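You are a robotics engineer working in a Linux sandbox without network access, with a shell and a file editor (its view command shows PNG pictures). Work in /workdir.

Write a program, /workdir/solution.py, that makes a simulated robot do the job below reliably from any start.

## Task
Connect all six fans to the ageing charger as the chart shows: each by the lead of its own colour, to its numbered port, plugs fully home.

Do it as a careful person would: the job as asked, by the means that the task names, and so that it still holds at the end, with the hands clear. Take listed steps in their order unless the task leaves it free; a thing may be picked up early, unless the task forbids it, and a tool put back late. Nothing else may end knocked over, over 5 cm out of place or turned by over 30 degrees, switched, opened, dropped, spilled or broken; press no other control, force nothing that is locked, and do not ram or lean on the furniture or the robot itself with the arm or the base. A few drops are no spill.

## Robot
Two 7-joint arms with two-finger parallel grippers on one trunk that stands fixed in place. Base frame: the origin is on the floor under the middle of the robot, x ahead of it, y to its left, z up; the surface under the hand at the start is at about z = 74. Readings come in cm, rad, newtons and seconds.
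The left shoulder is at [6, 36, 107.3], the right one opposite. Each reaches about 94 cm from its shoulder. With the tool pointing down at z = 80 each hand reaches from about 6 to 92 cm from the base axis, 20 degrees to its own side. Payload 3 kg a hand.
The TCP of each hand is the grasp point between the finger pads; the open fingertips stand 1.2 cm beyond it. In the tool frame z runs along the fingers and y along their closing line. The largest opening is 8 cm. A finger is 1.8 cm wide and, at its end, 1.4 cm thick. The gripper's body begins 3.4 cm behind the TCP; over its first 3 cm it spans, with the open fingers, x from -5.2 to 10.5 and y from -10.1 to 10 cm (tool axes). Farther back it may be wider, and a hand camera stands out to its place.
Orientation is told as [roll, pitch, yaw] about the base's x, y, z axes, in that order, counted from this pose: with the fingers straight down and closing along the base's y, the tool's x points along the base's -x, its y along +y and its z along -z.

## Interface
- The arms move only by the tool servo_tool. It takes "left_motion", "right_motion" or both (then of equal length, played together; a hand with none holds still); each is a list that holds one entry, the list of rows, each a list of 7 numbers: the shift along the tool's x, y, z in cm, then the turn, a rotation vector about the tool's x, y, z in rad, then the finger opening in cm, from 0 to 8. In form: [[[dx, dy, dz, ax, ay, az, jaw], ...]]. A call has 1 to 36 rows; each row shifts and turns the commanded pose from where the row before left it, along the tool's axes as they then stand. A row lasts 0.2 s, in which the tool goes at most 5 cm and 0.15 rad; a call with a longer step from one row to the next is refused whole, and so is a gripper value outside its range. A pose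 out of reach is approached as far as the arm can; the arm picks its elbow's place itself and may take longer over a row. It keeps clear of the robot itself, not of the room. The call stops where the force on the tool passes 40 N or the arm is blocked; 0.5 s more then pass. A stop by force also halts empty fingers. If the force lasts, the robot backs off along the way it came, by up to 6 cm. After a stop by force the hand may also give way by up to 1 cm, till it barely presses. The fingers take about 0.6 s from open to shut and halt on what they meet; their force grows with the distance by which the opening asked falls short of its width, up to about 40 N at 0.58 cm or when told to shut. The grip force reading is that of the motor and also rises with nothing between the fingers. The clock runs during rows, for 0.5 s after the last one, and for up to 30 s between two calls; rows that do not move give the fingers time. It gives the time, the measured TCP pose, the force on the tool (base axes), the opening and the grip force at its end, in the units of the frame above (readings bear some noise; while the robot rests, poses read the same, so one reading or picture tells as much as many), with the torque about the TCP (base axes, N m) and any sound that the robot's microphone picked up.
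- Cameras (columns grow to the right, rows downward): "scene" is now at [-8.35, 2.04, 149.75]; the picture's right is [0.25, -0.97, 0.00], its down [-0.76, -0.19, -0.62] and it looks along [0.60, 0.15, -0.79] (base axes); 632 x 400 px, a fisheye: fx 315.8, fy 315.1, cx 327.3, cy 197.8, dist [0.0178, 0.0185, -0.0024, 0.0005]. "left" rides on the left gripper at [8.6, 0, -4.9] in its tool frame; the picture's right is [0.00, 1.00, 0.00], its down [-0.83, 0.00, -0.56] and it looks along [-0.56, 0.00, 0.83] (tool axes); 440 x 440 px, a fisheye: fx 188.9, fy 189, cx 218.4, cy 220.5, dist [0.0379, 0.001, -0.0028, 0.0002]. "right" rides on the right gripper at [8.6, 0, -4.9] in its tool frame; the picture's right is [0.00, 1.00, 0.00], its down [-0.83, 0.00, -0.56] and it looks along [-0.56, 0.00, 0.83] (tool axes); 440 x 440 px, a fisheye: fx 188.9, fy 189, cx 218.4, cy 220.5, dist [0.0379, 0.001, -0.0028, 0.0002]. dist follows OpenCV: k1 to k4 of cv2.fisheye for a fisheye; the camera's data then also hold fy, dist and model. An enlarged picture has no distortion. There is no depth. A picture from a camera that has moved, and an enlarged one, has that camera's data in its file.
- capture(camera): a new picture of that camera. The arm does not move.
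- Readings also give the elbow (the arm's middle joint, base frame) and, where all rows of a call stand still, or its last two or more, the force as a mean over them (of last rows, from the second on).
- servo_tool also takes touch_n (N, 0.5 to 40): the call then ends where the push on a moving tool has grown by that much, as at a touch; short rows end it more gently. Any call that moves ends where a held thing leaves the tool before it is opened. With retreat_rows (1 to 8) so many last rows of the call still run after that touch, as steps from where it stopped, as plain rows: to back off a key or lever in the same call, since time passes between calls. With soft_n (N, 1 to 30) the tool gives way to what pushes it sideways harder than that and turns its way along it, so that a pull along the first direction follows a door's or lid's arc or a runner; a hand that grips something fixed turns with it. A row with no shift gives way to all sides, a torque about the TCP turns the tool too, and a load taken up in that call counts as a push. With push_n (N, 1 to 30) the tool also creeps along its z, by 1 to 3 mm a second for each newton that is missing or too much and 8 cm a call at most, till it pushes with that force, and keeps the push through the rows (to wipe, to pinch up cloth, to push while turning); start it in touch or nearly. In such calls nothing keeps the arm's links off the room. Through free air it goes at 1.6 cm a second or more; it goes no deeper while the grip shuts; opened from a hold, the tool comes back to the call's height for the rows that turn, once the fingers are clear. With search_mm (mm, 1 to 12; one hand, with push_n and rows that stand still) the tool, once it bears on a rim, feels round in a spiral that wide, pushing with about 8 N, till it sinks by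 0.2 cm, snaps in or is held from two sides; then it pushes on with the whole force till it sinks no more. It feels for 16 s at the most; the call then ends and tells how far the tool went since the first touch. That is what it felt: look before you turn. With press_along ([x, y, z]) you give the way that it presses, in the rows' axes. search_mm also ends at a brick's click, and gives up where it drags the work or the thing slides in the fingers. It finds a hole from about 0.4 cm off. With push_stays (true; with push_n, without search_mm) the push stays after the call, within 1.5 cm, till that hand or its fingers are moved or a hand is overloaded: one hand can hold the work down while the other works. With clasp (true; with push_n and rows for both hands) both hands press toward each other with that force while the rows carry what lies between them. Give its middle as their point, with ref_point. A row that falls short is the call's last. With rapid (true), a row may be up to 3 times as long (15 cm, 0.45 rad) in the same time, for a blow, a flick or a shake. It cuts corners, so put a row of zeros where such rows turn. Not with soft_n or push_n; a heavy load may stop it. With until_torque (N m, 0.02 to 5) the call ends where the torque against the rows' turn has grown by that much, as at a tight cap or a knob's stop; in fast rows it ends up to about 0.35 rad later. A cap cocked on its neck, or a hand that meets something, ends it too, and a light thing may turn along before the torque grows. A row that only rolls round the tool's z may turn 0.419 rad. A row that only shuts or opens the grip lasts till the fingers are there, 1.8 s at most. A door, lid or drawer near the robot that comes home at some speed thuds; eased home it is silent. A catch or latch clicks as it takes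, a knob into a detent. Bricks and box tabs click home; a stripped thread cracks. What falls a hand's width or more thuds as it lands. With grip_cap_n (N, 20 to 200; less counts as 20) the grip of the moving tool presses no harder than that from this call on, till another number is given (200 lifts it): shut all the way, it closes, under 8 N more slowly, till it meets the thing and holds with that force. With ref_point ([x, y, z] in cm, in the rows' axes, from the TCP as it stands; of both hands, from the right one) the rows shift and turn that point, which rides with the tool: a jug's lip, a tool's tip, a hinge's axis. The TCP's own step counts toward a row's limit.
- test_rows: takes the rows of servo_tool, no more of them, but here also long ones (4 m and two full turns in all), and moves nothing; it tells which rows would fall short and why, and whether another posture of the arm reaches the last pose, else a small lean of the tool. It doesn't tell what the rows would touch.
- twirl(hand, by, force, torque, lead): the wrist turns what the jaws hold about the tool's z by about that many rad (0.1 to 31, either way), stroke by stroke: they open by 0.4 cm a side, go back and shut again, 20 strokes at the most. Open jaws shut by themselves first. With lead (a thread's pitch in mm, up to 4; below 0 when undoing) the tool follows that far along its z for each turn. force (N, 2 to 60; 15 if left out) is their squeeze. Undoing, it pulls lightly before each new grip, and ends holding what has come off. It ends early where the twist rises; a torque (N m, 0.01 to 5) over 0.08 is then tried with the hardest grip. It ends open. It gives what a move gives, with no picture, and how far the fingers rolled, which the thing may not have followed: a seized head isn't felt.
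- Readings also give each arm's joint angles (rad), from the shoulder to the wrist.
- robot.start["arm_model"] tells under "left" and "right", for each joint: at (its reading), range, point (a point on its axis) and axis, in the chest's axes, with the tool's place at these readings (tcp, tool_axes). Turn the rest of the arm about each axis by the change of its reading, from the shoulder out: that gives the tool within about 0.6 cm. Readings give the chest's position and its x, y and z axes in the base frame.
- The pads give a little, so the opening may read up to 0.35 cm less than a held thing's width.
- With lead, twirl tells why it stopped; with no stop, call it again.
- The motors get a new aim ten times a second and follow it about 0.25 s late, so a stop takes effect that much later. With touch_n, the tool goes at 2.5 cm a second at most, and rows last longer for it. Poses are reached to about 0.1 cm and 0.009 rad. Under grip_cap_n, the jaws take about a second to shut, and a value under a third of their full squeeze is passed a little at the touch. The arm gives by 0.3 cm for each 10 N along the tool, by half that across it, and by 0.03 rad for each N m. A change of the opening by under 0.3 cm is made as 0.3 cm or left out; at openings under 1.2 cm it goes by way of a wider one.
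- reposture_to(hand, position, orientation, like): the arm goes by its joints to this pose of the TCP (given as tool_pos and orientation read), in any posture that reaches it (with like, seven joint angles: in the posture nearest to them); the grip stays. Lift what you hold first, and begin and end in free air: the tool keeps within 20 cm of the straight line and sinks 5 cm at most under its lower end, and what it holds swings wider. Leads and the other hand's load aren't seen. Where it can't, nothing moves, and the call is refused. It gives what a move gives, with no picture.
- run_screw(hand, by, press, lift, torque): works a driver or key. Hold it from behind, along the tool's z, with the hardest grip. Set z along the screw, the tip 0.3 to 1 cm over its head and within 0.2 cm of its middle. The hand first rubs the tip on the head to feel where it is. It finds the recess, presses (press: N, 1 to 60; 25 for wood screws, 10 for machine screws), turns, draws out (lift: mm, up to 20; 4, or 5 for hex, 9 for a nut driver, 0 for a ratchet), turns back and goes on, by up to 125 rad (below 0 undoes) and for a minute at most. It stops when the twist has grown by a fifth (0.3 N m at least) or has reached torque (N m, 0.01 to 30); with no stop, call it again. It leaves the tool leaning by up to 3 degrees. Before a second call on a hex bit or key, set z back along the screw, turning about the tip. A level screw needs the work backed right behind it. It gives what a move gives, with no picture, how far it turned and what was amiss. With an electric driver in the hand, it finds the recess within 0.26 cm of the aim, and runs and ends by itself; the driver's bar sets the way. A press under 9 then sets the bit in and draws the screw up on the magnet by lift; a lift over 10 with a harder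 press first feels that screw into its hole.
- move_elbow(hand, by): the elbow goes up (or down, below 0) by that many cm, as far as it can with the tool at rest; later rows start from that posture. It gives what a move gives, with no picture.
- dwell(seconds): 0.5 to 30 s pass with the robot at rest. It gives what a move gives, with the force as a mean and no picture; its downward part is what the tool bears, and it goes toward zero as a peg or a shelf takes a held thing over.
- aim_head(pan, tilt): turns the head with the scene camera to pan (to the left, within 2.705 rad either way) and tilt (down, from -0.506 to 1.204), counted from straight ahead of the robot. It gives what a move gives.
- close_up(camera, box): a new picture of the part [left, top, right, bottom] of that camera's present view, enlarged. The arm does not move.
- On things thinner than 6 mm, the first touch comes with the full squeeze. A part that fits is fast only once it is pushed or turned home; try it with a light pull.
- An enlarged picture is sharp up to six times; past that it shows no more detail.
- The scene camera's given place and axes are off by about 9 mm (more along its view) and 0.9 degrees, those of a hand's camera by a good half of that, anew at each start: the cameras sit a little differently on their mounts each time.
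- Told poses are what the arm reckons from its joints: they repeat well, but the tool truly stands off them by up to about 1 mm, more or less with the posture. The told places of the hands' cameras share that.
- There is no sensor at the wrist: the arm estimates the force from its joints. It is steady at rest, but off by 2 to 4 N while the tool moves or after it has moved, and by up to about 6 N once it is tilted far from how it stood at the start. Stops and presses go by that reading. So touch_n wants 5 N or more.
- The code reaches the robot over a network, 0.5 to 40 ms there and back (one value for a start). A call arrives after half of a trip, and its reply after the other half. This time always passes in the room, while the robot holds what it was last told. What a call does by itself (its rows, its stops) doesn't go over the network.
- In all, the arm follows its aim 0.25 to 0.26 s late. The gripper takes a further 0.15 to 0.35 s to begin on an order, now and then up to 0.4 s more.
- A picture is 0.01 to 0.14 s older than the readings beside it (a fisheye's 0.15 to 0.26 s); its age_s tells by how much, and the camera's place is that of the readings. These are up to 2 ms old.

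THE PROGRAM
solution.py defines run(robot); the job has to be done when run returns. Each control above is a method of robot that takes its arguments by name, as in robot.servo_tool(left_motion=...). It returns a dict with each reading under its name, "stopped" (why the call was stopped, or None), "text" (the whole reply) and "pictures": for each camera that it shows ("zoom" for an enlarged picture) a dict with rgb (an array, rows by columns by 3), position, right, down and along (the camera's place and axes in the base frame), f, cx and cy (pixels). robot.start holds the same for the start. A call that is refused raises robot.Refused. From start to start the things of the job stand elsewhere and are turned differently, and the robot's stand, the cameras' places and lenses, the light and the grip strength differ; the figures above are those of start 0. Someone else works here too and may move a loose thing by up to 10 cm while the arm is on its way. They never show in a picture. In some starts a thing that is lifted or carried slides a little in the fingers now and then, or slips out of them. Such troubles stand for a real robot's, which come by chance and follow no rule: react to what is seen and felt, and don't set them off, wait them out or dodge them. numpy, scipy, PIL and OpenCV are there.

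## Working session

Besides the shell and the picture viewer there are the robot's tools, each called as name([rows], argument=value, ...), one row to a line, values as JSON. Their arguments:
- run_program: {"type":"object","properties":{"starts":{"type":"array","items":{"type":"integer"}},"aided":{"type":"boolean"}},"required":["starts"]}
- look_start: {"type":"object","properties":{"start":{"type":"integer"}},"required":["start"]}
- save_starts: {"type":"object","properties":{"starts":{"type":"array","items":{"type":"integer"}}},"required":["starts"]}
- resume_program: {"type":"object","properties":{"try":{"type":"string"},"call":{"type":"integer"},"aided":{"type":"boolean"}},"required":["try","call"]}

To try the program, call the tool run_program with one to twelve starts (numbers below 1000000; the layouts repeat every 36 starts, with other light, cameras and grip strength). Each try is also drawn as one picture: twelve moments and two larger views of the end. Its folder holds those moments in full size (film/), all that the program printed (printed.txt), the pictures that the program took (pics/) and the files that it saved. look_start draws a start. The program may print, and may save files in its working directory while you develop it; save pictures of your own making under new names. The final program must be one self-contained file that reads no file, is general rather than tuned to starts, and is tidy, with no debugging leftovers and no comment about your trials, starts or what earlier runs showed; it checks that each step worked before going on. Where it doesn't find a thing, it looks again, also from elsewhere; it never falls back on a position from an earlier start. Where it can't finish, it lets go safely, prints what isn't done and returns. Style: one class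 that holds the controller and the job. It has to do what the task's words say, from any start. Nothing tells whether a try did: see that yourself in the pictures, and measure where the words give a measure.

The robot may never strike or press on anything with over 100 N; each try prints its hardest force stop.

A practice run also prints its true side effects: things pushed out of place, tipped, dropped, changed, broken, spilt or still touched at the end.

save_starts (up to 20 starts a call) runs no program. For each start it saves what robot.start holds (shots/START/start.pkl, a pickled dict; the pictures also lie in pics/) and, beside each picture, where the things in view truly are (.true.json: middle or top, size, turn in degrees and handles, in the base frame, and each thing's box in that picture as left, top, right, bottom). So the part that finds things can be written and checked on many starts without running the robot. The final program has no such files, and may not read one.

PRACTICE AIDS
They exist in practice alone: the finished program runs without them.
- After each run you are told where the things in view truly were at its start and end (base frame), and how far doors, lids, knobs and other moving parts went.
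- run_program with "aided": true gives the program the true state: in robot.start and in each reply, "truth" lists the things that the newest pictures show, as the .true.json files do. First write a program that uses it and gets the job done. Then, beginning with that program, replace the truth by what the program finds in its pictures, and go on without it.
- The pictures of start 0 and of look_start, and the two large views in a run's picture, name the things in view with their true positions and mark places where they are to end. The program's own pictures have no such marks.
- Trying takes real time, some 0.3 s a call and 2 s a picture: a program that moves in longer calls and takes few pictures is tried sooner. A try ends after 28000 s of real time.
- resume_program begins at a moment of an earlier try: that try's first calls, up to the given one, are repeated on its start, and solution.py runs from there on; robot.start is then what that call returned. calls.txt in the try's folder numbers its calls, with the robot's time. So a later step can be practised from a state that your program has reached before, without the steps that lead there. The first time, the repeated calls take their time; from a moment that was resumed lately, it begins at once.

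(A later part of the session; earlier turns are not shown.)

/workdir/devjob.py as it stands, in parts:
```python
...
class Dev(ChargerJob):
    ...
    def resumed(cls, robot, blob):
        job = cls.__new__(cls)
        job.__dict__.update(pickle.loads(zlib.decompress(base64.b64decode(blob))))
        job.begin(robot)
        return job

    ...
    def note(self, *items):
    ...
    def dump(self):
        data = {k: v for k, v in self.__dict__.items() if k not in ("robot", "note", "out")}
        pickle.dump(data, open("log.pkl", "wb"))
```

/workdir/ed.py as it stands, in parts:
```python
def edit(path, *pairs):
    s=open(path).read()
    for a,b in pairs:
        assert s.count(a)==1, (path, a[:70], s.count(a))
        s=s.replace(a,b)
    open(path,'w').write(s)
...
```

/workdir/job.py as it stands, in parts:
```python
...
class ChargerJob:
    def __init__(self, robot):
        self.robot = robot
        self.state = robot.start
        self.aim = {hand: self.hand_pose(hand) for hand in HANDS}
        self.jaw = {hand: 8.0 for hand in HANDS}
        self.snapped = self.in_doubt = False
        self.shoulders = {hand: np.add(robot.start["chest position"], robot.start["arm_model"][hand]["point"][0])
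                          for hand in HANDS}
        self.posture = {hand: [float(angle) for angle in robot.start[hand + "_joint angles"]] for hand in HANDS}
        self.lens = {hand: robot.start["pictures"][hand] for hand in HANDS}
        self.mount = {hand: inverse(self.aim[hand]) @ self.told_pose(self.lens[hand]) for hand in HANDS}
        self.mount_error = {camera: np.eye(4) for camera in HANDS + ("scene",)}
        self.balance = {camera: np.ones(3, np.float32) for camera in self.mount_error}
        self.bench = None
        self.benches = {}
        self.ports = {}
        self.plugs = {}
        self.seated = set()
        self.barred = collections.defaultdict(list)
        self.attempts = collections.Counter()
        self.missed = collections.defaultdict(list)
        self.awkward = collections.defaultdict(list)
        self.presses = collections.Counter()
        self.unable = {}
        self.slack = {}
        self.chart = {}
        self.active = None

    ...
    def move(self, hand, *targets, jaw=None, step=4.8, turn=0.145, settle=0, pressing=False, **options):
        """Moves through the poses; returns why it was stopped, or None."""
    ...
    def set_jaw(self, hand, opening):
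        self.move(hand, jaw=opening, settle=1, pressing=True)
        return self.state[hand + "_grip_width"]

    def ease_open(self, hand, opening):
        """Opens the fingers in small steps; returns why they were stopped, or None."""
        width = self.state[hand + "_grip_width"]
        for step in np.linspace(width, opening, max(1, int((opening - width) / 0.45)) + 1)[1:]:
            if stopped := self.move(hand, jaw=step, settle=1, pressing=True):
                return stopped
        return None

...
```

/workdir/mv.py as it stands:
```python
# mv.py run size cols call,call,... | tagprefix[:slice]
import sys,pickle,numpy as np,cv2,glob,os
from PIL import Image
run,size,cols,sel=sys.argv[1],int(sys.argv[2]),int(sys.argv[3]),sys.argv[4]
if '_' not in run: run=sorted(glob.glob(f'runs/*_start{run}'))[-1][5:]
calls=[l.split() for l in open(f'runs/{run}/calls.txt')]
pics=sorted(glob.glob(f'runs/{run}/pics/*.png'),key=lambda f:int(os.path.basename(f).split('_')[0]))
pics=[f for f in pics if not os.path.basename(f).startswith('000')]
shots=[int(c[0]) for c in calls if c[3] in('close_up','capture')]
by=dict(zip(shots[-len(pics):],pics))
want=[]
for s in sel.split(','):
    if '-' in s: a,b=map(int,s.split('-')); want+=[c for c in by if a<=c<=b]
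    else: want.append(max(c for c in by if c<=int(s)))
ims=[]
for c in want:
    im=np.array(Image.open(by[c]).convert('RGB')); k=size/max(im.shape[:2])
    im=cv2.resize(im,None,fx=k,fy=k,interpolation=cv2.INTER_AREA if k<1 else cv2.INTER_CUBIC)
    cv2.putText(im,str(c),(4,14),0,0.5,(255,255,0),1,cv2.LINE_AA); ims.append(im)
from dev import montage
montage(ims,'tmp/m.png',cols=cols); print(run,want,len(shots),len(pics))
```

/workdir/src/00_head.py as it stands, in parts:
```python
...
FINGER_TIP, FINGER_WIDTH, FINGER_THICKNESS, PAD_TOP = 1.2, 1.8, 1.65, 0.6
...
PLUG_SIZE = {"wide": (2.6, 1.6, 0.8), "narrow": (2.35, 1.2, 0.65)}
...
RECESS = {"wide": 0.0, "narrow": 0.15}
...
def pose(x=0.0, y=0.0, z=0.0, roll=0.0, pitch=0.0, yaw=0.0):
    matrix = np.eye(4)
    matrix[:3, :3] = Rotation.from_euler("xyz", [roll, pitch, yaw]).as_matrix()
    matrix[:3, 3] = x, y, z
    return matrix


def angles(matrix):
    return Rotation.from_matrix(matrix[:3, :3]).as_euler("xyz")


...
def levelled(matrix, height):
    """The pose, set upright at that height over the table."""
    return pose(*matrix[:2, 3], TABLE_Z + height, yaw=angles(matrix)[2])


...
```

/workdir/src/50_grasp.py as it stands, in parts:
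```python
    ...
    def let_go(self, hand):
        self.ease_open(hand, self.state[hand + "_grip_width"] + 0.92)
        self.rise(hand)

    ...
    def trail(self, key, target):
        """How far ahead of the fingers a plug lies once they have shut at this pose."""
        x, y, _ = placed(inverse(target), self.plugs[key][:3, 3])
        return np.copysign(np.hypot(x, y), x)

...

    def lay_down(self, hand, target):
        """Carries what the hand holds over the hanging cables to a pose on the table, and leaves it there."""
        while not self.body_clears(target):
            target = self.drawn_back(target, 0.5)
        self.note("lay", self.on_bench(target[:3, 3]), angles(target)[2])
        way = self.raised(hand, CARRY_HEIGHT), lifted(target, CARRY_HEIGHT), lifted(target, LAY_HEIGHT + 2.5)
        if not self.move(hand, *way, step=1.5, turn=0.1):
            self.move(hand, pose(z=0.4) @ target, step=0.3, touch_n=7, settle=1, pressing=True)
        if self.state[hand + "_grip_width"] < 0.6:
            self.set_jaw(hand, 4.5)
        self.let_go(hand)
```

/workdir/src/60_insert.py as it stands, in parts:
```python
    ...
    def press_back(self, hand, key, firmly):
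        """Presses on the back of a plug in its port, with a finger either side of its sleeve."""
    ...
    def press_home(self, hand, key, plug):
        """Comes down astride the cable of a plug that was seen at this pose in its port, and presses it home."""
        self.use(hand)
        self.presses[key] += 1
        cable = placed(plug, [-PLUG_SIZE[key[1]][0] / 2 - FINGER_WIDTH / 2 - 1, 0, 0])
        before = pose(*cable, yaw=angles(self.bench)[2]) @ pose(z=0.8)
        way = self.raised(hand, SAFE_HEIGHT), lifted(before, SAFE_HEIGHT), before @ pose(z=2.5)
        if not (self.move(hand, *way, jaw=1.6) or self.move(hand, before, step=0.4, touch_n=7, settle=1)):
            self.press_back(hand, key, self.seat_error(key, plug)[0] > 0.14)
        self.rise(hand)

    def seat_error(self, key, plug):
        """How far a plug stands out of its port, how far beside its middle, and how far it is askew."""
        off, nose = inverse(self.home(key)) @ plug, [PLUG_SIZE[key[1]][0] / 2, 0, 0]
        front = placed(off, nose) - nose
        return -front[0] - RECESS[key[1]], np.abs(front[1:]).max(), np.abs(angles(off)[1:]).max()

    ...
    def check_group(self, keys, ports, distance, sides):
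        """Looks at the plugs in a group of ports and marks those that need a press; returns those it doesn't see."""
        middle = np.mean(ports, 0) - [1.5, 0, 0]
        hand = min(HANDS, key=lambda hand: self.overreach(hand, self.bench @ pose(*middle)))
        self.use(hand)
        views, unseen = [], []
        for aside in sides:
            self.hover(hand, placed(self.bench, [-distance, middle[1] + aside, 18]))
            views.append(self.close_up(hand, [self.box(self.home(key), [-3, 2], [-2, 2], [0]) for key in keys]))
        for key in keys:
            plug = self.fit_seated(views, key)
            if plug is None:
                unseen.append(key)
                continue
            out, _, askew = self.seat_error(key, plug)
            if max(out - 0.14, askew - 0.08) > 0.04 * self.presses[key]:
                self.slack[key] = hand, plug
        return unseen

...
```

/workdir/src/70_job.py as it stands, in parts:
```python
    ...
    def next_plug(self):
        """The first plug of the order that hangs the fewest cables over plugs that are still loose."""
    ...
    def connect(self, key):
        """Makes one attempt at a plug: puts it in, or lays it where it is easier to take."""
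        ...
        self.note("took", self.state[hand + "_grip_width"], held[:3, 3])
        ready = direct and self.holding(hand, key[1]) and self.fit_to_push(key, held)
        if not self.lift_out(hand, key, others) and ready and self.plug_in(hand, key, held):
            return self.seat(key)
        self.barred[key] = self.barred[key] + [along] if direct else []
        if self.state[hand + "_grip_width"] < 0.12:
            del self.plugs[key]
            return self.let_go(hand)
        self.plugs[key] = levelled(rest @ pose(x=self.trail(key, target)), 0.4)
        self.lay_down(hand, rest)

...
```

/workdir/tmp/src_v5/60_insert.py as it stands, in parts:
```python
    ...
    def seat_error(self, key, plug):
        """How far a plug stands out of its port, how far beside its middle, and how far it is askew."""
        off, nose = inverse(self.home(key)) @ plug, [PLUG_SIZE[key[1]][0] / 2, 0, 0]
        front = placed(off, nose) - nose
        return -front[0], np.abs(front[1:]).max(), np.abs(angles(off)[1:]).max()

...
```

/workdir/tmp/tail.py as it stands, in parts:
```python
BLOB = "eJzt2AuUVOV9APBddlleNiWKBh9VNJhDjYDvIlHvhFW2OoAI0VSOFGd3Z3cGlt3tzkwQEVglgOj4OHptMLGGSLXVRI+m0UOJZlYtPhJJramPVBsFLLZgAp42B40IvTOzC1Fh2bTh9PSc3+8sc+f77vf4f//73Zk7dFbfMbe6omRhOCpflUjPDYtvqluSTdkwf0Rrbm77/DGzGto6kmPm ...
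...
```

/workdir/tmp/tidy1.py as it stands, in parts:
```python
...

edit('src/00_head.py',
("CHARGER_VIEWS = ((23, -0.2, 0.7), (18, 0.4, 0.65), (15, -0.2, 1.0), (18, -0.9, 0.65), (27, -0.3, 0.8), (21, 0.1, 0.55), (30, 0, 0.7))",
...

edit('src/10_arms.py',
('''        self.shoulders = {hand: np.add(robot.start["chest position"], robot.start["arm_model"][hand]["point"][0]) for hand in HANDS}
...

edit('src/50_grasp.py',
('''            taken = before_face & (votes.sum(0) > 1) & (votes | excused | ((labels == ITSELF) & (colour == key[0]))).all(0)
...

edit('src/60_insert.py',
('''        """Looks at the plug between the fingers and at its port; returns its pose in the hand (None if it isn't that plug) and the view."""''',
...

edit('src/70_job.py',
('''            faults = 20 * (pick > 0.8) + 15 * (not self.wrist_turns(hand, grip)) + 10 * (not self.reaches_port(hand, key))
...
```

```bash
cd /workdir && python3 brief.py 045_start379 | cut -c1-260; tail -5 runs/045_start379/printed.txt
```

```text
## 045_start379
#33 green W L s1.00 @-3.3 9.3 0.4 rpy 0.0 0.0 0.6 | g 3.5 -3.0 0.1 INDIRECT skew-0.2 anchor -19 -2 18 w0.16 | lay -14.2 21.8 1.2 [PADS 0.22 0.12]
#58 blue W L s0.95 @-14.7 11.9 0.4 rpy -0.0 0.0 -0.2 | g 3.8 0.9 0.4 INDIRECT skew-0.1 anchor -17 12 2 w1.48 | lay -12.3 5.2 -1.0
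#166 green N L s1.00 @-4.9 13.6 0.4 rpy -0.0 -0.0 0.1 | g 4.1 -5.0 0.1 INDIRECT anchor -8 13 3 entry 0.0 0.0 w0.16 | lay -14.0 11.4 1.1 [PADS 0.22 0.00]
#355 yellow W R s1.00 @-4.1 16.9 0.4 rpy 0.0 0.0 0.9 | g 4.5 -3.0 0.1 INDIRECT skew-0.8 anchor -16 10 14 [#368 stop row 5 ( touch 7] down 0.05 0.08 0.83
#372 pink W R s0.90 @-4.3 -29.0 0.4 rpy -0.0 0.0 -0.8 | g 4.3 -5.0 0.1 INDIRECT skew0.2 anchor -21 -20 18 w0.16 unhook-4.5 | lay -14.2 -30.9 -1.0 [PADS 0.06 0.00]
#419 pink W R s0.95 @-6.2 -25.0 0.9 rpy -1.0 0.0 -1.7 | g 4.5 -5.0 0.3 INDIRECT skew1.3 anchor -20 -20 18 tangled entry 0.5 1.5 w0.16 | lay -11.6 -39.3 -0.5
#450 pink W R s1.00 @-6.5 -40.9 0.8 rpy 1.5 0.0 -0.4 | g 2.0 -0.5 0.1 INDIRECT anchor -18 -26 18 tangled w0.80 | lay -7.4 -41.8 -0.5
#471 pink W R s1.00 @-7.5 -41.8 0.8 rpy 1.5 0.0 -0.5 | g 2.0 -0.5 0.1 INDIRECT anchor -17 -26 18 tangled w0.80 | lay -13.7 -41.5 -1.2
#492 yellow W L s1.00 @-4.0 17.0 0.4 rpy -0.0 0.0 0.8 | g 5.2 -7.0 0.1 INDIRECT skew-0.4 anchor -16 10 14 w0.16 unhook-4.5 | lay -15.0 25.1 0.8 [PADS 0.00 0.25] [PADS 0.00 0.26]
#566 green W L s0.85 @-9.8 24.9 0.5 rpy 0.0 0.1 0.7 | g 2.0 -0.5 0.3 INDIRECT anchor -12 23 3 entry -0.0 3.0 w1.52 unhook-2.0 | lay -15.9 26.3 1.2 [PADS 0.22 0.00]
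#646 yellow W R s1.00 @-9.9 19.9 1.0 rpy -0.0 0.4 1.9 | g 2.2 -0.5 0.8 INDIRECT skew0.1 anchor -21 10 18 entry 0.5 1.0
#675 yellow W L s0.81 @-6.9 22.8 0.6 rpy -0.0 0.1 1.5 | g 5.4 -7.0 1.4 INDIRECT skew-0.9 anchor -22 14 18 entry -1.0 -1.5 w0.24 unhook-4.5 [#698 heard pop] | lay -16.6 21.8 1.0 [PADS 0.21 0.00] 
     #720 seat green w s0.95 -0.06 0.08 -0.02 0.04 -0.13
#729 green N L s0.00 @-3.8 7.8 0.5 rpy 0.0 0.0 -0.3
#749 pink W R s0.98 @-13.7 -42.1 0.8 rpy 1.6 0.0 -1.0 | g 2.0 -0.5 0.1 INDIRECT anchor -14 -24 18 tangled w0.80 | lay -27.7 -41.5 -1.2
#777 yellow W L s0.90 @-6.9 24.1 0.4 rpy -0.0 0.0 1.1 | g 2.8 -0.5 0.1 INDIRECT skew-0.6 anchor -25 23 18 entry -2.5 -3.5 [#799 stop row 4 ( touch 7] down 0.06 -0.08 0.73
#810 pink W R s1.00 @-27.5 -41.1 0.9 rpy 1.4 -0.0 -1.7 | g 2.0 -0.5 0.2 INDIRECT anchor -17 -25 18 tangled w0.80 | lay -31.4 -41.5 -1.2 [#830 heard thud]
#838 yellow W L s0.89 @-6.0 26.5 0.5 rpy 0.0 0.1 1.1 | g 5.0 -6.0 0.8 INDIRECT skew-0.4 anchor -24 24 18 w0.16 unhook-4.5 | lay -15.8 31.3 0.8 [PADS 0.00 0.24] 
     #871 seat green w s1.00 -0.09 0.07 0.05 0.02 -0.15
#887 yellow W L s0.59 @-12.6 27.8 1.8 rpy -1.0 1.4 0.6 | g 2.1 -1.2 2.0 INDIRECT skew-0.5 anchor -20 17 18 tangled entry 0.0 1.5
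#922 pink W R s0.94 @-31.0 -37.6 0.9 rpy 1.6 0.0 -1.9 | g 2.0 -0.5 0.2 INDIRECT anchor -16 -26 18 tangled w0.80 | lay -31.7 -41.5 -1.2
#950 yellow W L s0.92 @-10.7 26.8 1.8 rpy 0.9 0.7 2.2 | g 4.1 -3.0 3.5 INDIRECT anchor -21 18 18 tangled entry -1.0 0.0 [PADS 0.10 0.04] [PADS 0.21 0.00] [PADS 0.20 0.00] [PADS 0.21 0.00]
#1010 pink W R s0.00 @-2.9 -28.2 0.5 rpy 0.0 0.0 0.1
#1032 yellow W L s0.98 @-9.7 28.1 1.8 rpy 0.3 0.9 1.6 | g 2.3 0.2 0.9 INDIRECT anchor -24 24 18 entry 0.5 0.0 w1.52 | lay -10.6 36.6 0.8
#1082 green N L s0.82 @-11.3 29.7 0.4 rpy 0.2 0.0 1.1 | g 0.5 -0.1 0.1 entry -0.5 3.0 w0.64 unhook-2.9 | lay -11.3 29.6 1.1 [PADS 0.11 0.00]
#1127 green N L s0.81 @-11.3 29.9 1.5 rpy 1.3 -0.3 1.1 | g 3.3 0.9 1.2 INDIRECT skew-0.3 anchor -18 19 18 tangled w0.64 | lay -6.2 42.4 0.5 [#1145 stop row 8 ( touch 7]
#1149 green N L s0.98 @-8.0 41.3 0.9 rpy 0.7 -0.2 1.2 | g 2.1 0.2 0.4 INDIRECT anchor -8 30 11 tangled w1.20 | lay -25.4 35.7 1.2 [PADS 0.22 0.00]
#1190 green N L s0.96 @-25.3 34.9 0.7 rpy 0.7 0.0 1.9 | g 2.2 -0.5 0.2 INDIRECT skew-0.1 anchor -12 28 15 tangled w1.24 | lay -30.7 29.5 1.2 [PADS 0.22 0.00]
#1232 green N L s0.96 @-30.4 30.4 0.6 rpy 0.4 0.0 2.2 | g 2.8 -0.5 0.2 INDIRECT skew-0.6 anchor -15 28 16 tangled w1.24 | lay -31.7 26.7 -1.2
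#1254 green N L s0.80 @-30.5 25.6 1.3 rpy 1.0 0.1 -0.8 | g 2.0 -0.5 0.8 INDIRECT anchor -18 23 13 tangled w0.64 | lay -31.7 16.7 -1.2
#1275 pink W R s1.00 @-30.3 -37.8 0.8 rpy 1.5 -0.0 -1.7 | g 2.0 -0.5 0.1 INDIRECT anchor -16 -26 18 tangled w0.80 | lay -31.7 -41.5 -1.2
#1297 pink W R s0.97 @-31.1 -40.1 0.8 rpy 1.6 0.0 -1.8 | g 2.0 -0.5 0.1 INDIRECT anchor -18 -26 18 tangled w0.80 | lay -21.7 -41.5 -1.2
#1318 green N L s1.00 @-30.0 17.6 0.9 rpy -1.3 0.2 -0.4 | g 2.1 -1.8 0.7 INDIRECT skew-0.2 anchor -18 23 15 tangled w0.64 | lay -31.9 9.4 -1.2
#1340 yellow W L s0.99 @-8.9 33.9 1.4 rpy 1.0 0.4 1.3 | g 2.1 0.2 0.5 INDIRECT anchor -19 20 18 tangled w0.80 | lay -6.8 41.6 0.5
#1363 green N L s0.91 @-25.5 14.5 0.9 rpy -0.9 0.1 -0.8 | g 2.0 -0.5 0.4 INDIRECT anchor -14 24 18 tangled w0.64 | lay -30.9 6.0 -1.2
#1388 pink W R s0.97 @-21.8 -41.9 0.8 rpy 1.5 0.0 -1.2 | g 2.0 -0.5 0.1 INDIRECT anchor -15 -24 18 tangled w0.80 | lay -23.7 -41.5 -1.2
#1442 green N L s1.00 @-28.0 10.2 0.9 rpy -1.2 0.2 -0.9 | g 2.0 -0.5 0.4 INDIRECT anchor -16 14 16 tangled w0.64 | lay -31.4 1.2 -1.2
#1465 pink W R s0.99 @-23.6 -41.9 0.8 rpy 1.5 -0.0 -1.3 | g 2.0 -0.5 0.1 INDIRECT anchor -16 -24 18 tangled w0.80 | lay -18.9 -41.5 -1.2
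#1487 pink W R s0.97 @-18.9 -42.1 0.8 rpy 1.6 0.0 -1.1 | g 2.0 -0.5 0.1 INDIRECT anchor -14 -24 18 tangled down 0.12 -0.02 0.01 w0.80 | lay -27.9 -30.8 -1.2
#1508 green N L s1.00 @-29.5 2.6 0.9 rpy -1.2 0.2 -0.9 | g 2.0 -0.5 0.4 INDIRECT anchor -16 12 18 tangled w0.64 | lay -31.4 -6.5 -1.2
#1532 green N L s0.88 @-23.7 -6.7 0.9 rpy -1.1 0.1 -0.9 | g 2.6 -1.2 0.4 INDIRECT skew-0.2 anchor -18 10 18 tangled w0.64 | lay -26.9 -12.1 -1.2
#1555 pink W R s1.00 @-28.2 -31.6 0.9 rpy -1.2 0.0 -1.2 | g 2.0 -0.5 0.1 INDIRECT anchor -16 -20 18 tangled w0.80 | lay -31.4 -29.0 -1.2
#1577 green N L s1.00 @-25.7 -9.5 0.9 rpy -1.1 0.1 -1.2 | g 2.0 -0.5 0.3 INDIRECT anchor -19 7 18 tangled w0.64 | lay -29.4 -15.3 -1.2
#1601 pink W R s1.00 @-31.1 -29.7 0.8 rpy 1.5 -0.0 -1.4 | g 2.0 -0.5 0.1 INDIRECT anchor -17 -20 18 tangled w0.80 | lay -31.7 -23.0 -1.2
#1623 green N L s0.99 @-28.3 -13.0 0.8 rpy -1.1 0.1 -1.4 | g 2.0 -0.5 0.3 INDIRECT anchor -20 3 18 tangled w0.64 | lay -21.4 -23.5 -1.2
#1647 pink W R s0.99 @-31.4 -23.7 0.8 rpy 1.5 -0.0 -1.3 | g 2.0 -0.5 0.1 INDIRECT anchor -18 -17 18 tangled w0.80 | lay -31.7 -15.2 1.2 [PADS 0.21 0.00]
Not done: the green lead is not fully home in its fan.
Not done: the pink lead is not fully home in the charger.
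seated 10 attempts 55 real 2565
```

```bash
cd /workdir && cp -r src tmp/src_v9 && cat mkres.py && python3 - <<'E'
from ed import *
edit('src/60_insert.py',
("return -front[0] - RECESS[key[1]], np.abs","return -front[0], np.abs"),
("self.press_back(hand, key, self.seat_error(key, plug)[0] > 0.14)","self.press_back(hand, key, self.seat_error(key, plug)[0] > 0.05)"),
("if max(out - 0.14, askew - 0.08) > 0.04 * self.presses[key]:","if max(out - 0.05, askew - 0.08) > 0.04 * self.presses[key]:"))
edit('src/50_grasp.py',
('''    def lay_down(self, hand, target):
        """Carries what the hand holds over the hanging cables to a pose on the table, and leaves it there."""''',
'''    def topple(self, hand, side):
        """Lets go of a plug that stands on its edge and pushes it over to that side with a fingertip."""
        thickness = self.state[hand + "_grip_width"]
        self.ease_open(hand, thickness + 1.4)
        above = levelled(self.aim[hand], FINGER_TIP + thickness + 0.15)
        self.note("topple", side)
        self.move(hand, above, above @ pose(y=2 * side), step=0.3, touch_n=7, settle=1, pressing=True)

    def lay_down(self, hand, target, side=0):
        """Carries what the hand holds over the hanging cables to a pose on the table, and leaves it there."""'''),
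('''            self.set_jaw(hand, 4.5)
        self.let_go(hand)''','''            self.set_jaw(hand, 4.5)
        elif side:
            self.topple(hand, side)
        self.let_go(hand)'''))
edit('src/70_job.py',
('''        self.plugs[key] = levelled(rest @ pose(x=self.trail(key, target)), 0.4)
        self.lay_down(hand, rest)''','''        on_edge = abs(self.state[hand + "_grip_width"] - PLUG_SIZE[key[1]][2]) < 0.12
        if on_edge:
            self.toppled[key] = -self.toppled[key] or np.sign(angles(self.plugs[key])[0])
        self.plugs[key] = levelled(rest @ pose(x=self.trail(key, target)), 0.4)
        self.lay_down(hand, rest, on_edge * self.toppled[key])'''))
edit('src/00_head.py',("        self.presses = collections.Counter()\n","        self.presses = collections.Counter()\n        self.toppled = collections.Counter()\n"))
E
cat > t10.py <<'E'


def run(robot):
    job = Dev.resumed(robot, BLOB)
    job.toppled = collections.Counter()
    job.posture = {"left": [0.269, -0.077, 0.087, 2.147, 0.007, 1.07, 0.353], "right": [0.045, -0.096, 0.054, 2.204, 0.005, 1.035, 0.098]}
    key = job.next_plug()
    try:
        for _ in range(4):
            job.note("=====", key)
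            job.connect(key)
            if key not in job.plugs:
                break
    finally:
        job.dump()
E
python3 mkres.py 045_start370 150 t10.py
```

```text
# mkres.py run call tail : build a resume program
import sys,pickle,subprocess,glob
run,call,tail=sys.argv[1],int(sys.argv[2]),sys.argv[3]
d=pickle.load(open(f'runs/{run}/log.pkl','rb'))
print(sorted(d['snaps']))
open('tmp/tail.py','w').write(f'\nBLOB = "{d["snaps"][call]}"\n'+open(tail).read())
subprocess.run(['./build.sh','tmp/tail.py'])
[29, 44, 68, 95, 122, 150, 177, 214, 238, 265, 292, 320, 347, 378, 415, 443, 482, 518, 560, 604, 615, 657, 678, 699, 720, 741, 762, 783, 804, 825]Traceback (most recent call last):
  File "<stdin>", line 31, in <module>
  File "/workdir/ed.py", line 4, in edit
    assert s.count(a)==1, (path, a[:70], s.count(a))
           ^^^^^^^^^^^^^
AssertionError: ('src/00_head.py', '        self.presses = collections.Counter()\n', 0)
```

resume_program(try="runs/045_start370", call=150)

```text
start 370: the program ran to its end; ended at 370 s after 113 calls; force stops 0; side effects: none; picture: runs/046_start370/film.png
truly, at the start (base frame, cm): blue charge lead middle [45.5, 21.7, 74.2]; blue wide plug middle [57.1, 13.9, 74.4], turned -116.0 degrees; blue narrow plug middle [58.8, 17.5, 74.4], turned -116.0 degrees; yellow charge lead middle [43.0, 8.3, 74.2]; yellow wide plug middle [56.7, 5.8, 74.4], turned -92.0 degrees; yellow narrow plug middle [56.8, 9.7, 74.4], turned -92.0 degrees; green charge lead middle [44.1, -1.9, 74.3]; green wide plug middle [58.2, -2.3, 74.4], turned -86.0 degrees; green narrow plug middle [57.3, 1.4, 74.4], turned -74.0 degrees; purple charge lead middle [45.0, -8.0, 74.2]; purple wide plug middle [58.2, -9.9,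 74.4], turned -93.0 degrees; purple narrow plug middle [57.9, -13.7, 74.4], turned -101.0 degrees; white charge lead middle [44.2, -27.0, 74.2]; white wide plug middle [55.1, -18.4, 74.4], turned -60.0 degrees; white narrow plug middle [57.1, -21.8, 74.4], turned -60.0 degrees; pink charge lead middle [45.5, -41.6, 74.2]
truly, at the end (base frame, cm): blue charge lead middle [45.5, 21.7, 74.2]; blue wide plug middle [57.1, 13.9, 74.4], turned -116.0 degrees; blue narrow plug middle [58.8, 17.5, 74.4], turned -116.0 degrees; yellow charge lead middle [43.0, 8.3, 74.2]; yellow wide plug middle [56.7, 5.8, 74.4], turned -92.0 degrees; yellow narrow plug middle [56.8, 9.7, 74.4], turned -92.0 degrees; green charge lead middle [46.1, -7.2, 74.3]; green wide plug middle [58.3, -3.3, 74.4], turned -45.0 degrees; green narrow plug middle [57.3, 1.4, 74.4], turned -78.0 degrees; purple charge lead middle [48.7, -16.9, 75.9]; purple wide plug middle [61.8, -15.5, 78.0], turned -90.0 degrees; purple narrow plug middle [61.9, -22.5, 79.0], turned -90.0 degrees; white charge lead middle [46.4, -28.9, 75.1]; white wide plug middle [55.1, -18.4, 74.4], turned -60.0 degrees; white narrow plug middle [61.9, -29.4, 79.0], turned -90.0 degrees; pink charge lead middle [36.4, -30.8, 74.5]
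```

```bash
cd /workdir && grep -n "self.presses = " src/*.py; python3 - <<'E'
from ed import *
edit('src/10_arms.py',("        self.presses = collections.Counter()\n","        self.presses = collections.Counter()\n        self.toppled = collections.Counter()\n"))
E
python3 brief.py -a 046_start370 | cut -c1-260; python3 mv.py 046_start370 400 5 1-120
```

```text
src/10_arms.py:25:        self.presses = collections.Counter()
## 046_start370
#150 pink N R s0.92 @-6.4 -37.0 0.6 rpy 1.4 0.0 -0.2 | g 2.1 0.2 0.1 INDIRECT anchor -1 -46 12 tangled entry -0.0 -0.5 w0.67 | lay -10.4 -29.1 1.0 [#173 stop row 8 ( touch 7] [#176 topple 1.0]
#181 pink N R s0.88 @-11.4 -28.8 0.7 rpy 1.3 0.1 1.0 | g 3.8 -4.0 0.6 INDIRECT anchor -7 -46 18 tangled entry 0.0 2.0 w0.24 unhook-4.5 | lay -15.4 -23.6 1.2 [PADS 0.21 0.00]
#210 pink N R s0.94 @-13.7 -19.8 0.8 rpy 1.5 0.1 1.1 | g 2.0 -0.5 0.3 INDIRECT anchor -18 -38 18 tangled w0.65 | lay -24.9 -14.2 1.2 [#230 topple -1.0] [PADS 0.21 0.00]
#238 pink N R s1.00 @-23.1 -14.2 0.7 rpy 0.9 -0.0 0.9 | g 2.0 -0.5 0.2 INDIRECT anchor -27 -32 18 tangled w0.67 | lay -29.2 -7.0 1.2 [#258 topple 1.0]Traceback (most recent call last):
  File "/workdir/mv.py", line 21, in <module>
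    montage(ims,'tmp/m.png',cols=cols); print(run,want,len(shots),len(pics))
    ~~~~~~~^^^^^^^^^^^^^^^^^^^^^^^^^^^
  File "/workdir/dev.py", line 28, in montage
    W=max(i.size[0] for i in ims);H=max(i.size[1] for i in ims)
ValueError: max() iterable argument is empty
```

View /workdir/tmp/m.png

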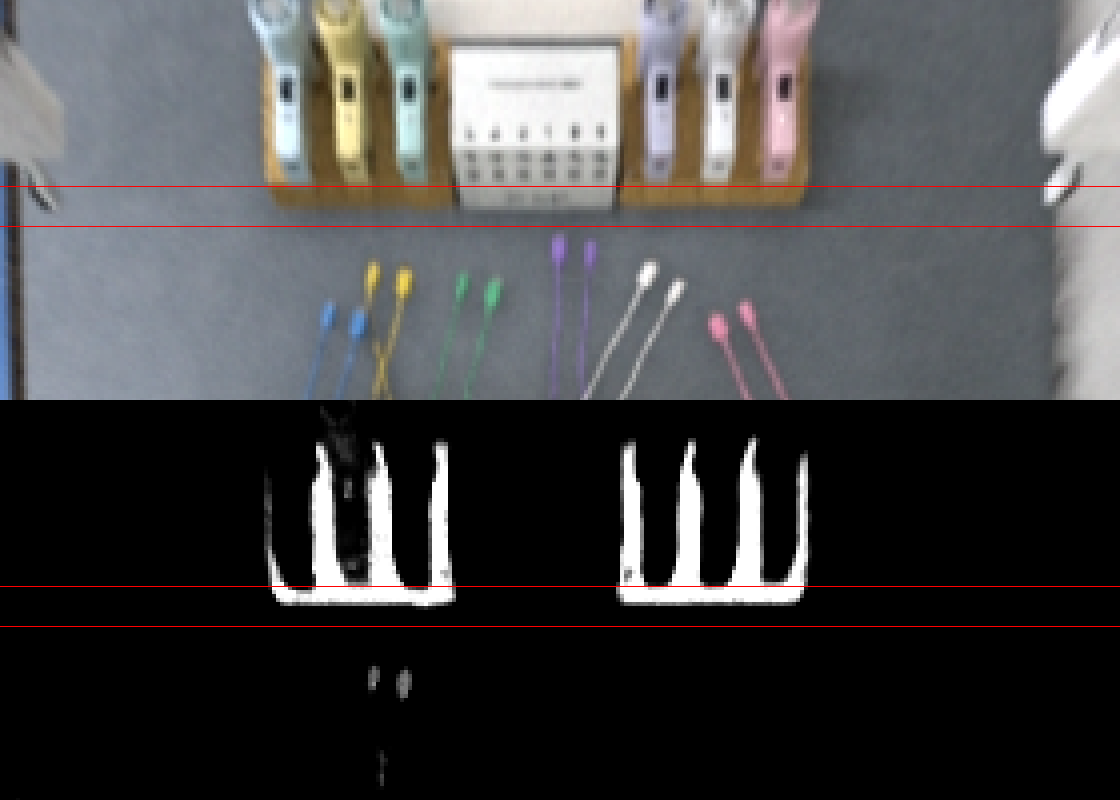

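```bash
cd /workdir && python3 mv.py 046_start370 400 5 150-270; ls runs/046_start370/film | head -20
```

```text
046_start370 [150, 152, 154, 156, 158, 160, 162, 181, 183, 185, 187, 189, 191, 207, 210, 212, 214, 216, 218, 220, 235, 238, 240, 242, 244, 246, 248, 263] 74 28
00_0s.png
01_24s.png
02_40s.png
03_65s.png
04_84s.png
05_116s.png
06_138s.png
07_173s.png
08_205s.png
09_255s.png
10_299s.png
11_370s.png
```

View /workdir/tmp/m.png

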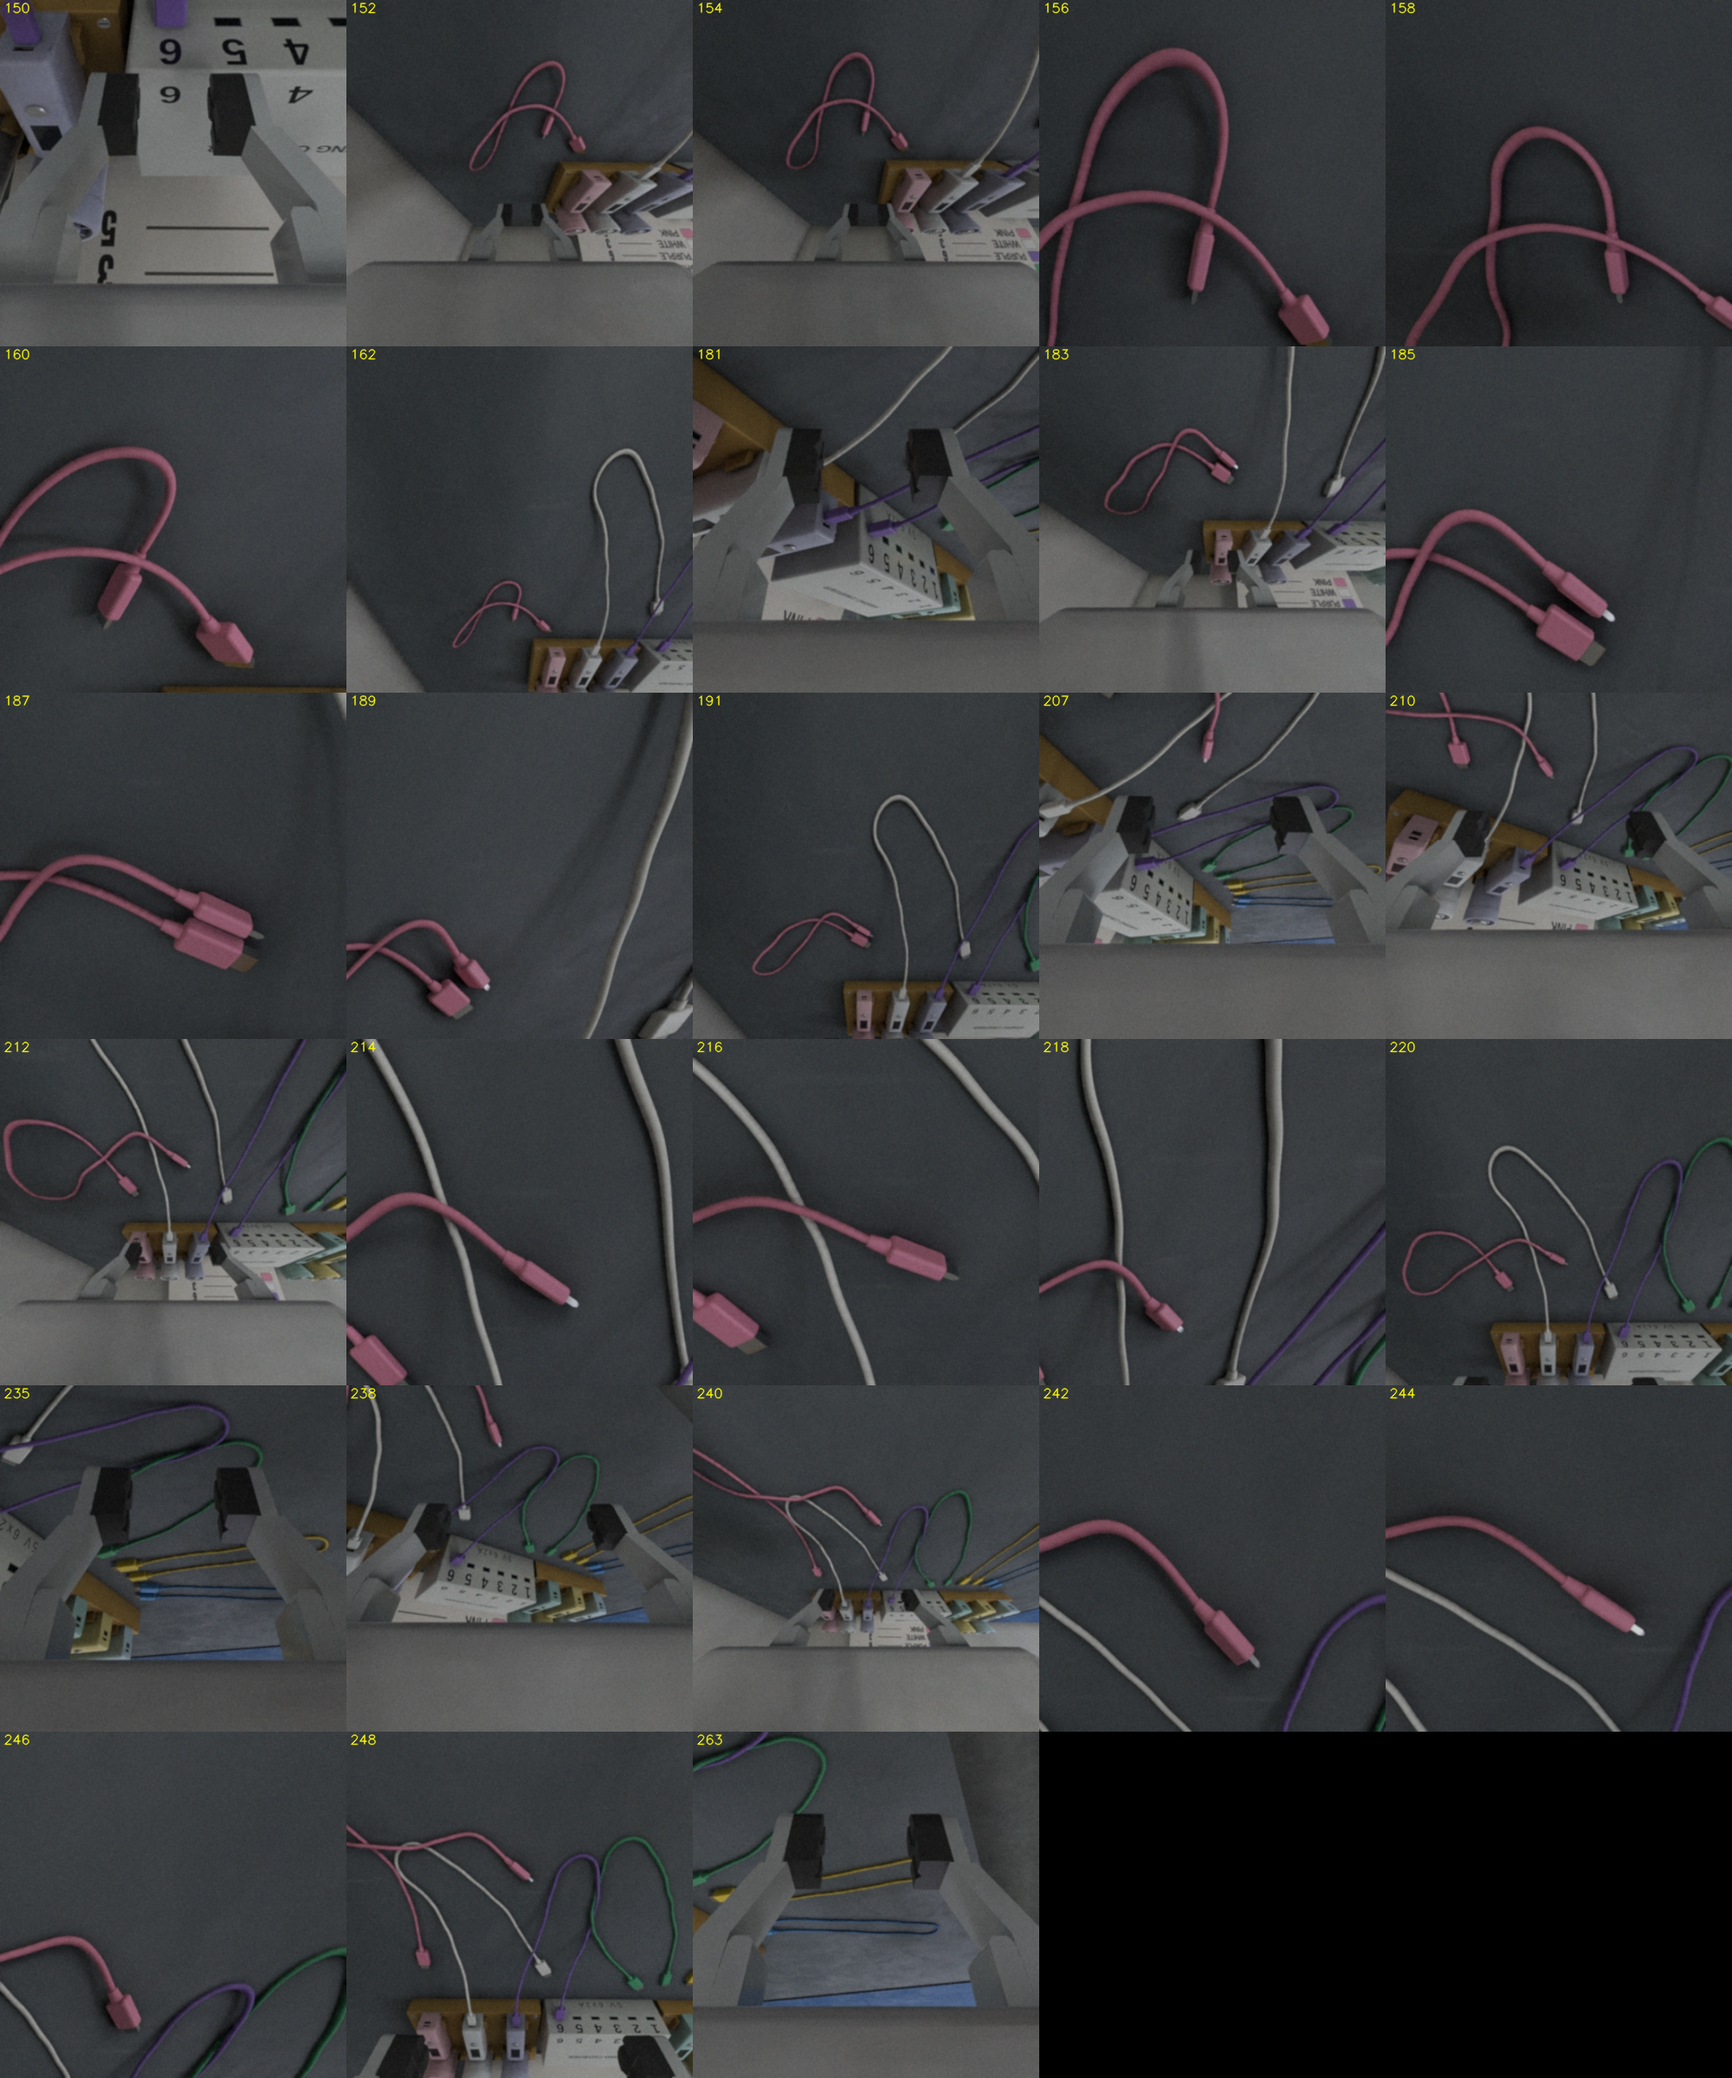

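```bash
cd /workdir && cat > tmp/edge.py <<'E'
import glob,re,numpy as np,collections
n=0
for f in sorted(glob.glob('runs/0[34]*/notes.txt')):
    if not re.search(r'runs/0(3[2-9]|4)',f): continue
    seq=collections.defaultdict(list); key=None
    for l in open(f):
        l=l.replace('np.float64','')
        m=re.search(r"===== \('(\w+)', '(\w+)'\)",l)
        if m: key=m[1]+m[2][0].upper(); seq[key].append(dict(call=l.split()[1]))
        if key is None: continue
        cur=seq[key][-1]
        m=re.search(r"inspect \(.*?\) (\w+) (\S+) \[(.*?)\] \[(.*?)\]",l)
        if m and float(m[2])>0.45: cur['p']=np.array(m[3].split(),float); cur['a']=np.array(m[4].split(),float)
        m=re.search(r" took (\S+)",l)
        if m: cur['w']=float(m[1])
        m=re.search(r" lay \[(.*?)\] (\S+)",l)
        if m: cur['lay']=(np.array(m[1].split(),float),float(m[2]))
        if 'snap' in l and ' push ' in l: cur['ok']=1
    for k,s in seq.items():
        if any('a' in c and abs(c['a'][0])>0.65 for c in s):
            n+=1
            print(f[5:-10],k,' '.join((f"r{c['a'][0]:.1f}(y{c['a'][2]:.1f})" if 'a' in c else '?')+(f"w{c['w']:.1f}" if 'w' in c else '')+(f">{c['lay'][1]:.1f}" if 'lay' in c else '')+(' OK' if 'ok' in c else '')+' |' for c in s[:9]), len(s))
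print(n)
E
python3 tmp/edge.py | cut -c1-250
```

```text
032_start46 greenW r0.0(y1.2)w0.2>1.1 | ? | r0.9(y2.5)w0.8>1.2 | r-1.5(y2.2)w0.8>1.2 | r-1.5(y2.2) | r-1.5(y2.2) | r1.1(y2.3) | r-1.6(y2.2) | r1.5(y2.2) | 12
032_start46 blueW r-0.0(y-0.4)w1.5>-0.3 | r-0.3(y0.3)w0.2>0.5 | r1.6(y-0.5) | r-1.6(y-0.5)w0.8>0.5 | r0.0(y0.7) | r0.0(y0.9)w1.5>0.8 | r-0.0(y0.9)w1.5 OK | 7
032_start46 blueN ? | ? | ? | r0.8(y0.8) | ? | ? | ? | r0.2(y-1.6) | ? | 10
038_start82 whiteN r-0.7(y0.5)w1.1>0.3 | r-0.2(y0.4)w1.1 OK | 2
038_start82 purpleN r0.0(y0.1)w0.4>0.1 | r-0.1(y0.3)w0.1>0.3 | r1.6(y0.2)w0.7>-1.0 | r-1.3(y-1.3)w0.6>-1.1 | r-0.6(y-1.3)w1.3>-1.3 | r-0.5(y-1.2)w1.3>-1.2 | r-0.8(y-1.2)w0.6>-1.2 | r-0.8(y-1.4)w1.2>-1.2 | r-0.1(y-1.4)w1.1 OK | 9
042_start154 pinkN r0.0(y0.1)w1.1 OK | r1.4(y-0.9)w0.6>1.2 | r-1.3(y-2.5) | ? | r1.5(y-2.8) | ? | r1.5(y-2.8)w0.2>-1.2 | ? | r-1.4(y-2.7)w0.2>-1.2 | 14
042_start154 greenW r0.0(y0.9) | r0.1(y0.9)w0.2>0.9 | r1.5(y0.7)w0.8>1.2 | r-0.1(y2.1)w2.8>1.2 | r-0.3(y2.2) | r-0.3(y2.2)w1.6>1.2 | r-1.3(y1.8)w0.8>1.2 | r-1.3(y2.0)w0.8>1.2 | r-1.5(y2.2)w0.8>1.2 | 11
044_start192 whiteN r-0.7(y0.4)w1.1>1.0 | r0.0(y1.2)w1.1 OK | 2
044_start192 whiteW r-0.7(y0.4)w1.5>0.6 | r-0.6(y0.7)w1.5 OK | 2
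045_start370 pinkN ? | r1.6(y-3.1)w0.3>-0.5 | r1.3(y-0.2)w0.7>1.0 | r1.3(y0.9)w0.2>1.2 | r1.4(y1.1)w0.7>1.2 | ? | r1.5(y1.0)w0.7>1.2 | r-1.5(y1.2)w0.7>1.2 | r1.5(y1.2)w0.7>1.2 | 16
045_start377 purpleN r-0.0(y-0.3)w0.3>-0.3 | r0.4(y-0.7)w0.2 | r1.4(y2.5)w0.3>0.6 | r-0.0(y-1.9)w1.1 OK | 4
045_start379 greenN r-0.0(y0.1)w0.2>1.1 | r-0.0(y0.9)w1.1 OK | ? | r0.2(y1.1)w0.6>1.1 | r1.3(y1.1)w0.6>0.5 | r0.7(y1.2)w1.2>1.2 | r0.7(y1.9)w1.2>1.2 | r0.4(y2.2)w1.2>-1.2 | r1.0(y-0.8)w0.6>-1.2 | 16
045_start379 yellowW r0.0(y0.9) | r-0.0(y0.8)w0.2>0.8 | r-0.0(y1.9) | r-0.0(y1.5)w0.2>1.0 | r-0.0(y1.1) | r0.0(y1.1)w0.2>0.8 | r-1.0(y0.6) | r0.9(y2.2) | r0.3(y1.6)w1.5>0.8 | 11
045_start379 pinkW r-0.0(y-0.8)w0.2>-1.0 | r-1.0(y-1.7)w0.2>-0.5 | r1.5(y-0.4)w0.8>-0.5 | r1.5(y-0.5)w0.8>-1.2 | r1.6(y-1.0)w0.8>-1.2 | r1.4(y-1.7)w0.8>-1.2 | r1.6(y-1.9)w0.8>-1.2 | ? | r1.5(y-1.7)w0.8>-1.2 | 16
046_start370 pinkN r1.4(y-0.2)w0.7>1.0 | r1.3(y1.0)w0.2>1.2 | r1.5(y1.1)w0.7>1.2 | r0.9(y0.9)w0.7>1.2 | 4
15
```

```bash
cd /workdir && python3 mv.py 045_start370 330 5 661,663,665,667,682,684,686,688,703,705,707,709,745,751,787,793,829,835 && cp tmp/m.png tmp/m1.png && python3 mv.py 045_start379 330 5 454,456,458,460,475,481,759,820,1285,1397,1446,1448,1450,1452,1512,1518,1581,1583,1585,1587
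```

```text
045_start370 [661, 663, 665, 667, 682, 684, 686, 688, 703, 705, 707, 709, 745, 751, 787, 793, 829, 835] 240 240
045_start379 [454, 456, 458, 460, 475, 481, 759, 820, 1284, 1397, 1446, 1448, 1450, 1452, 1511, 1517, 1580, 1582, 1584, 1586] 525 525
```

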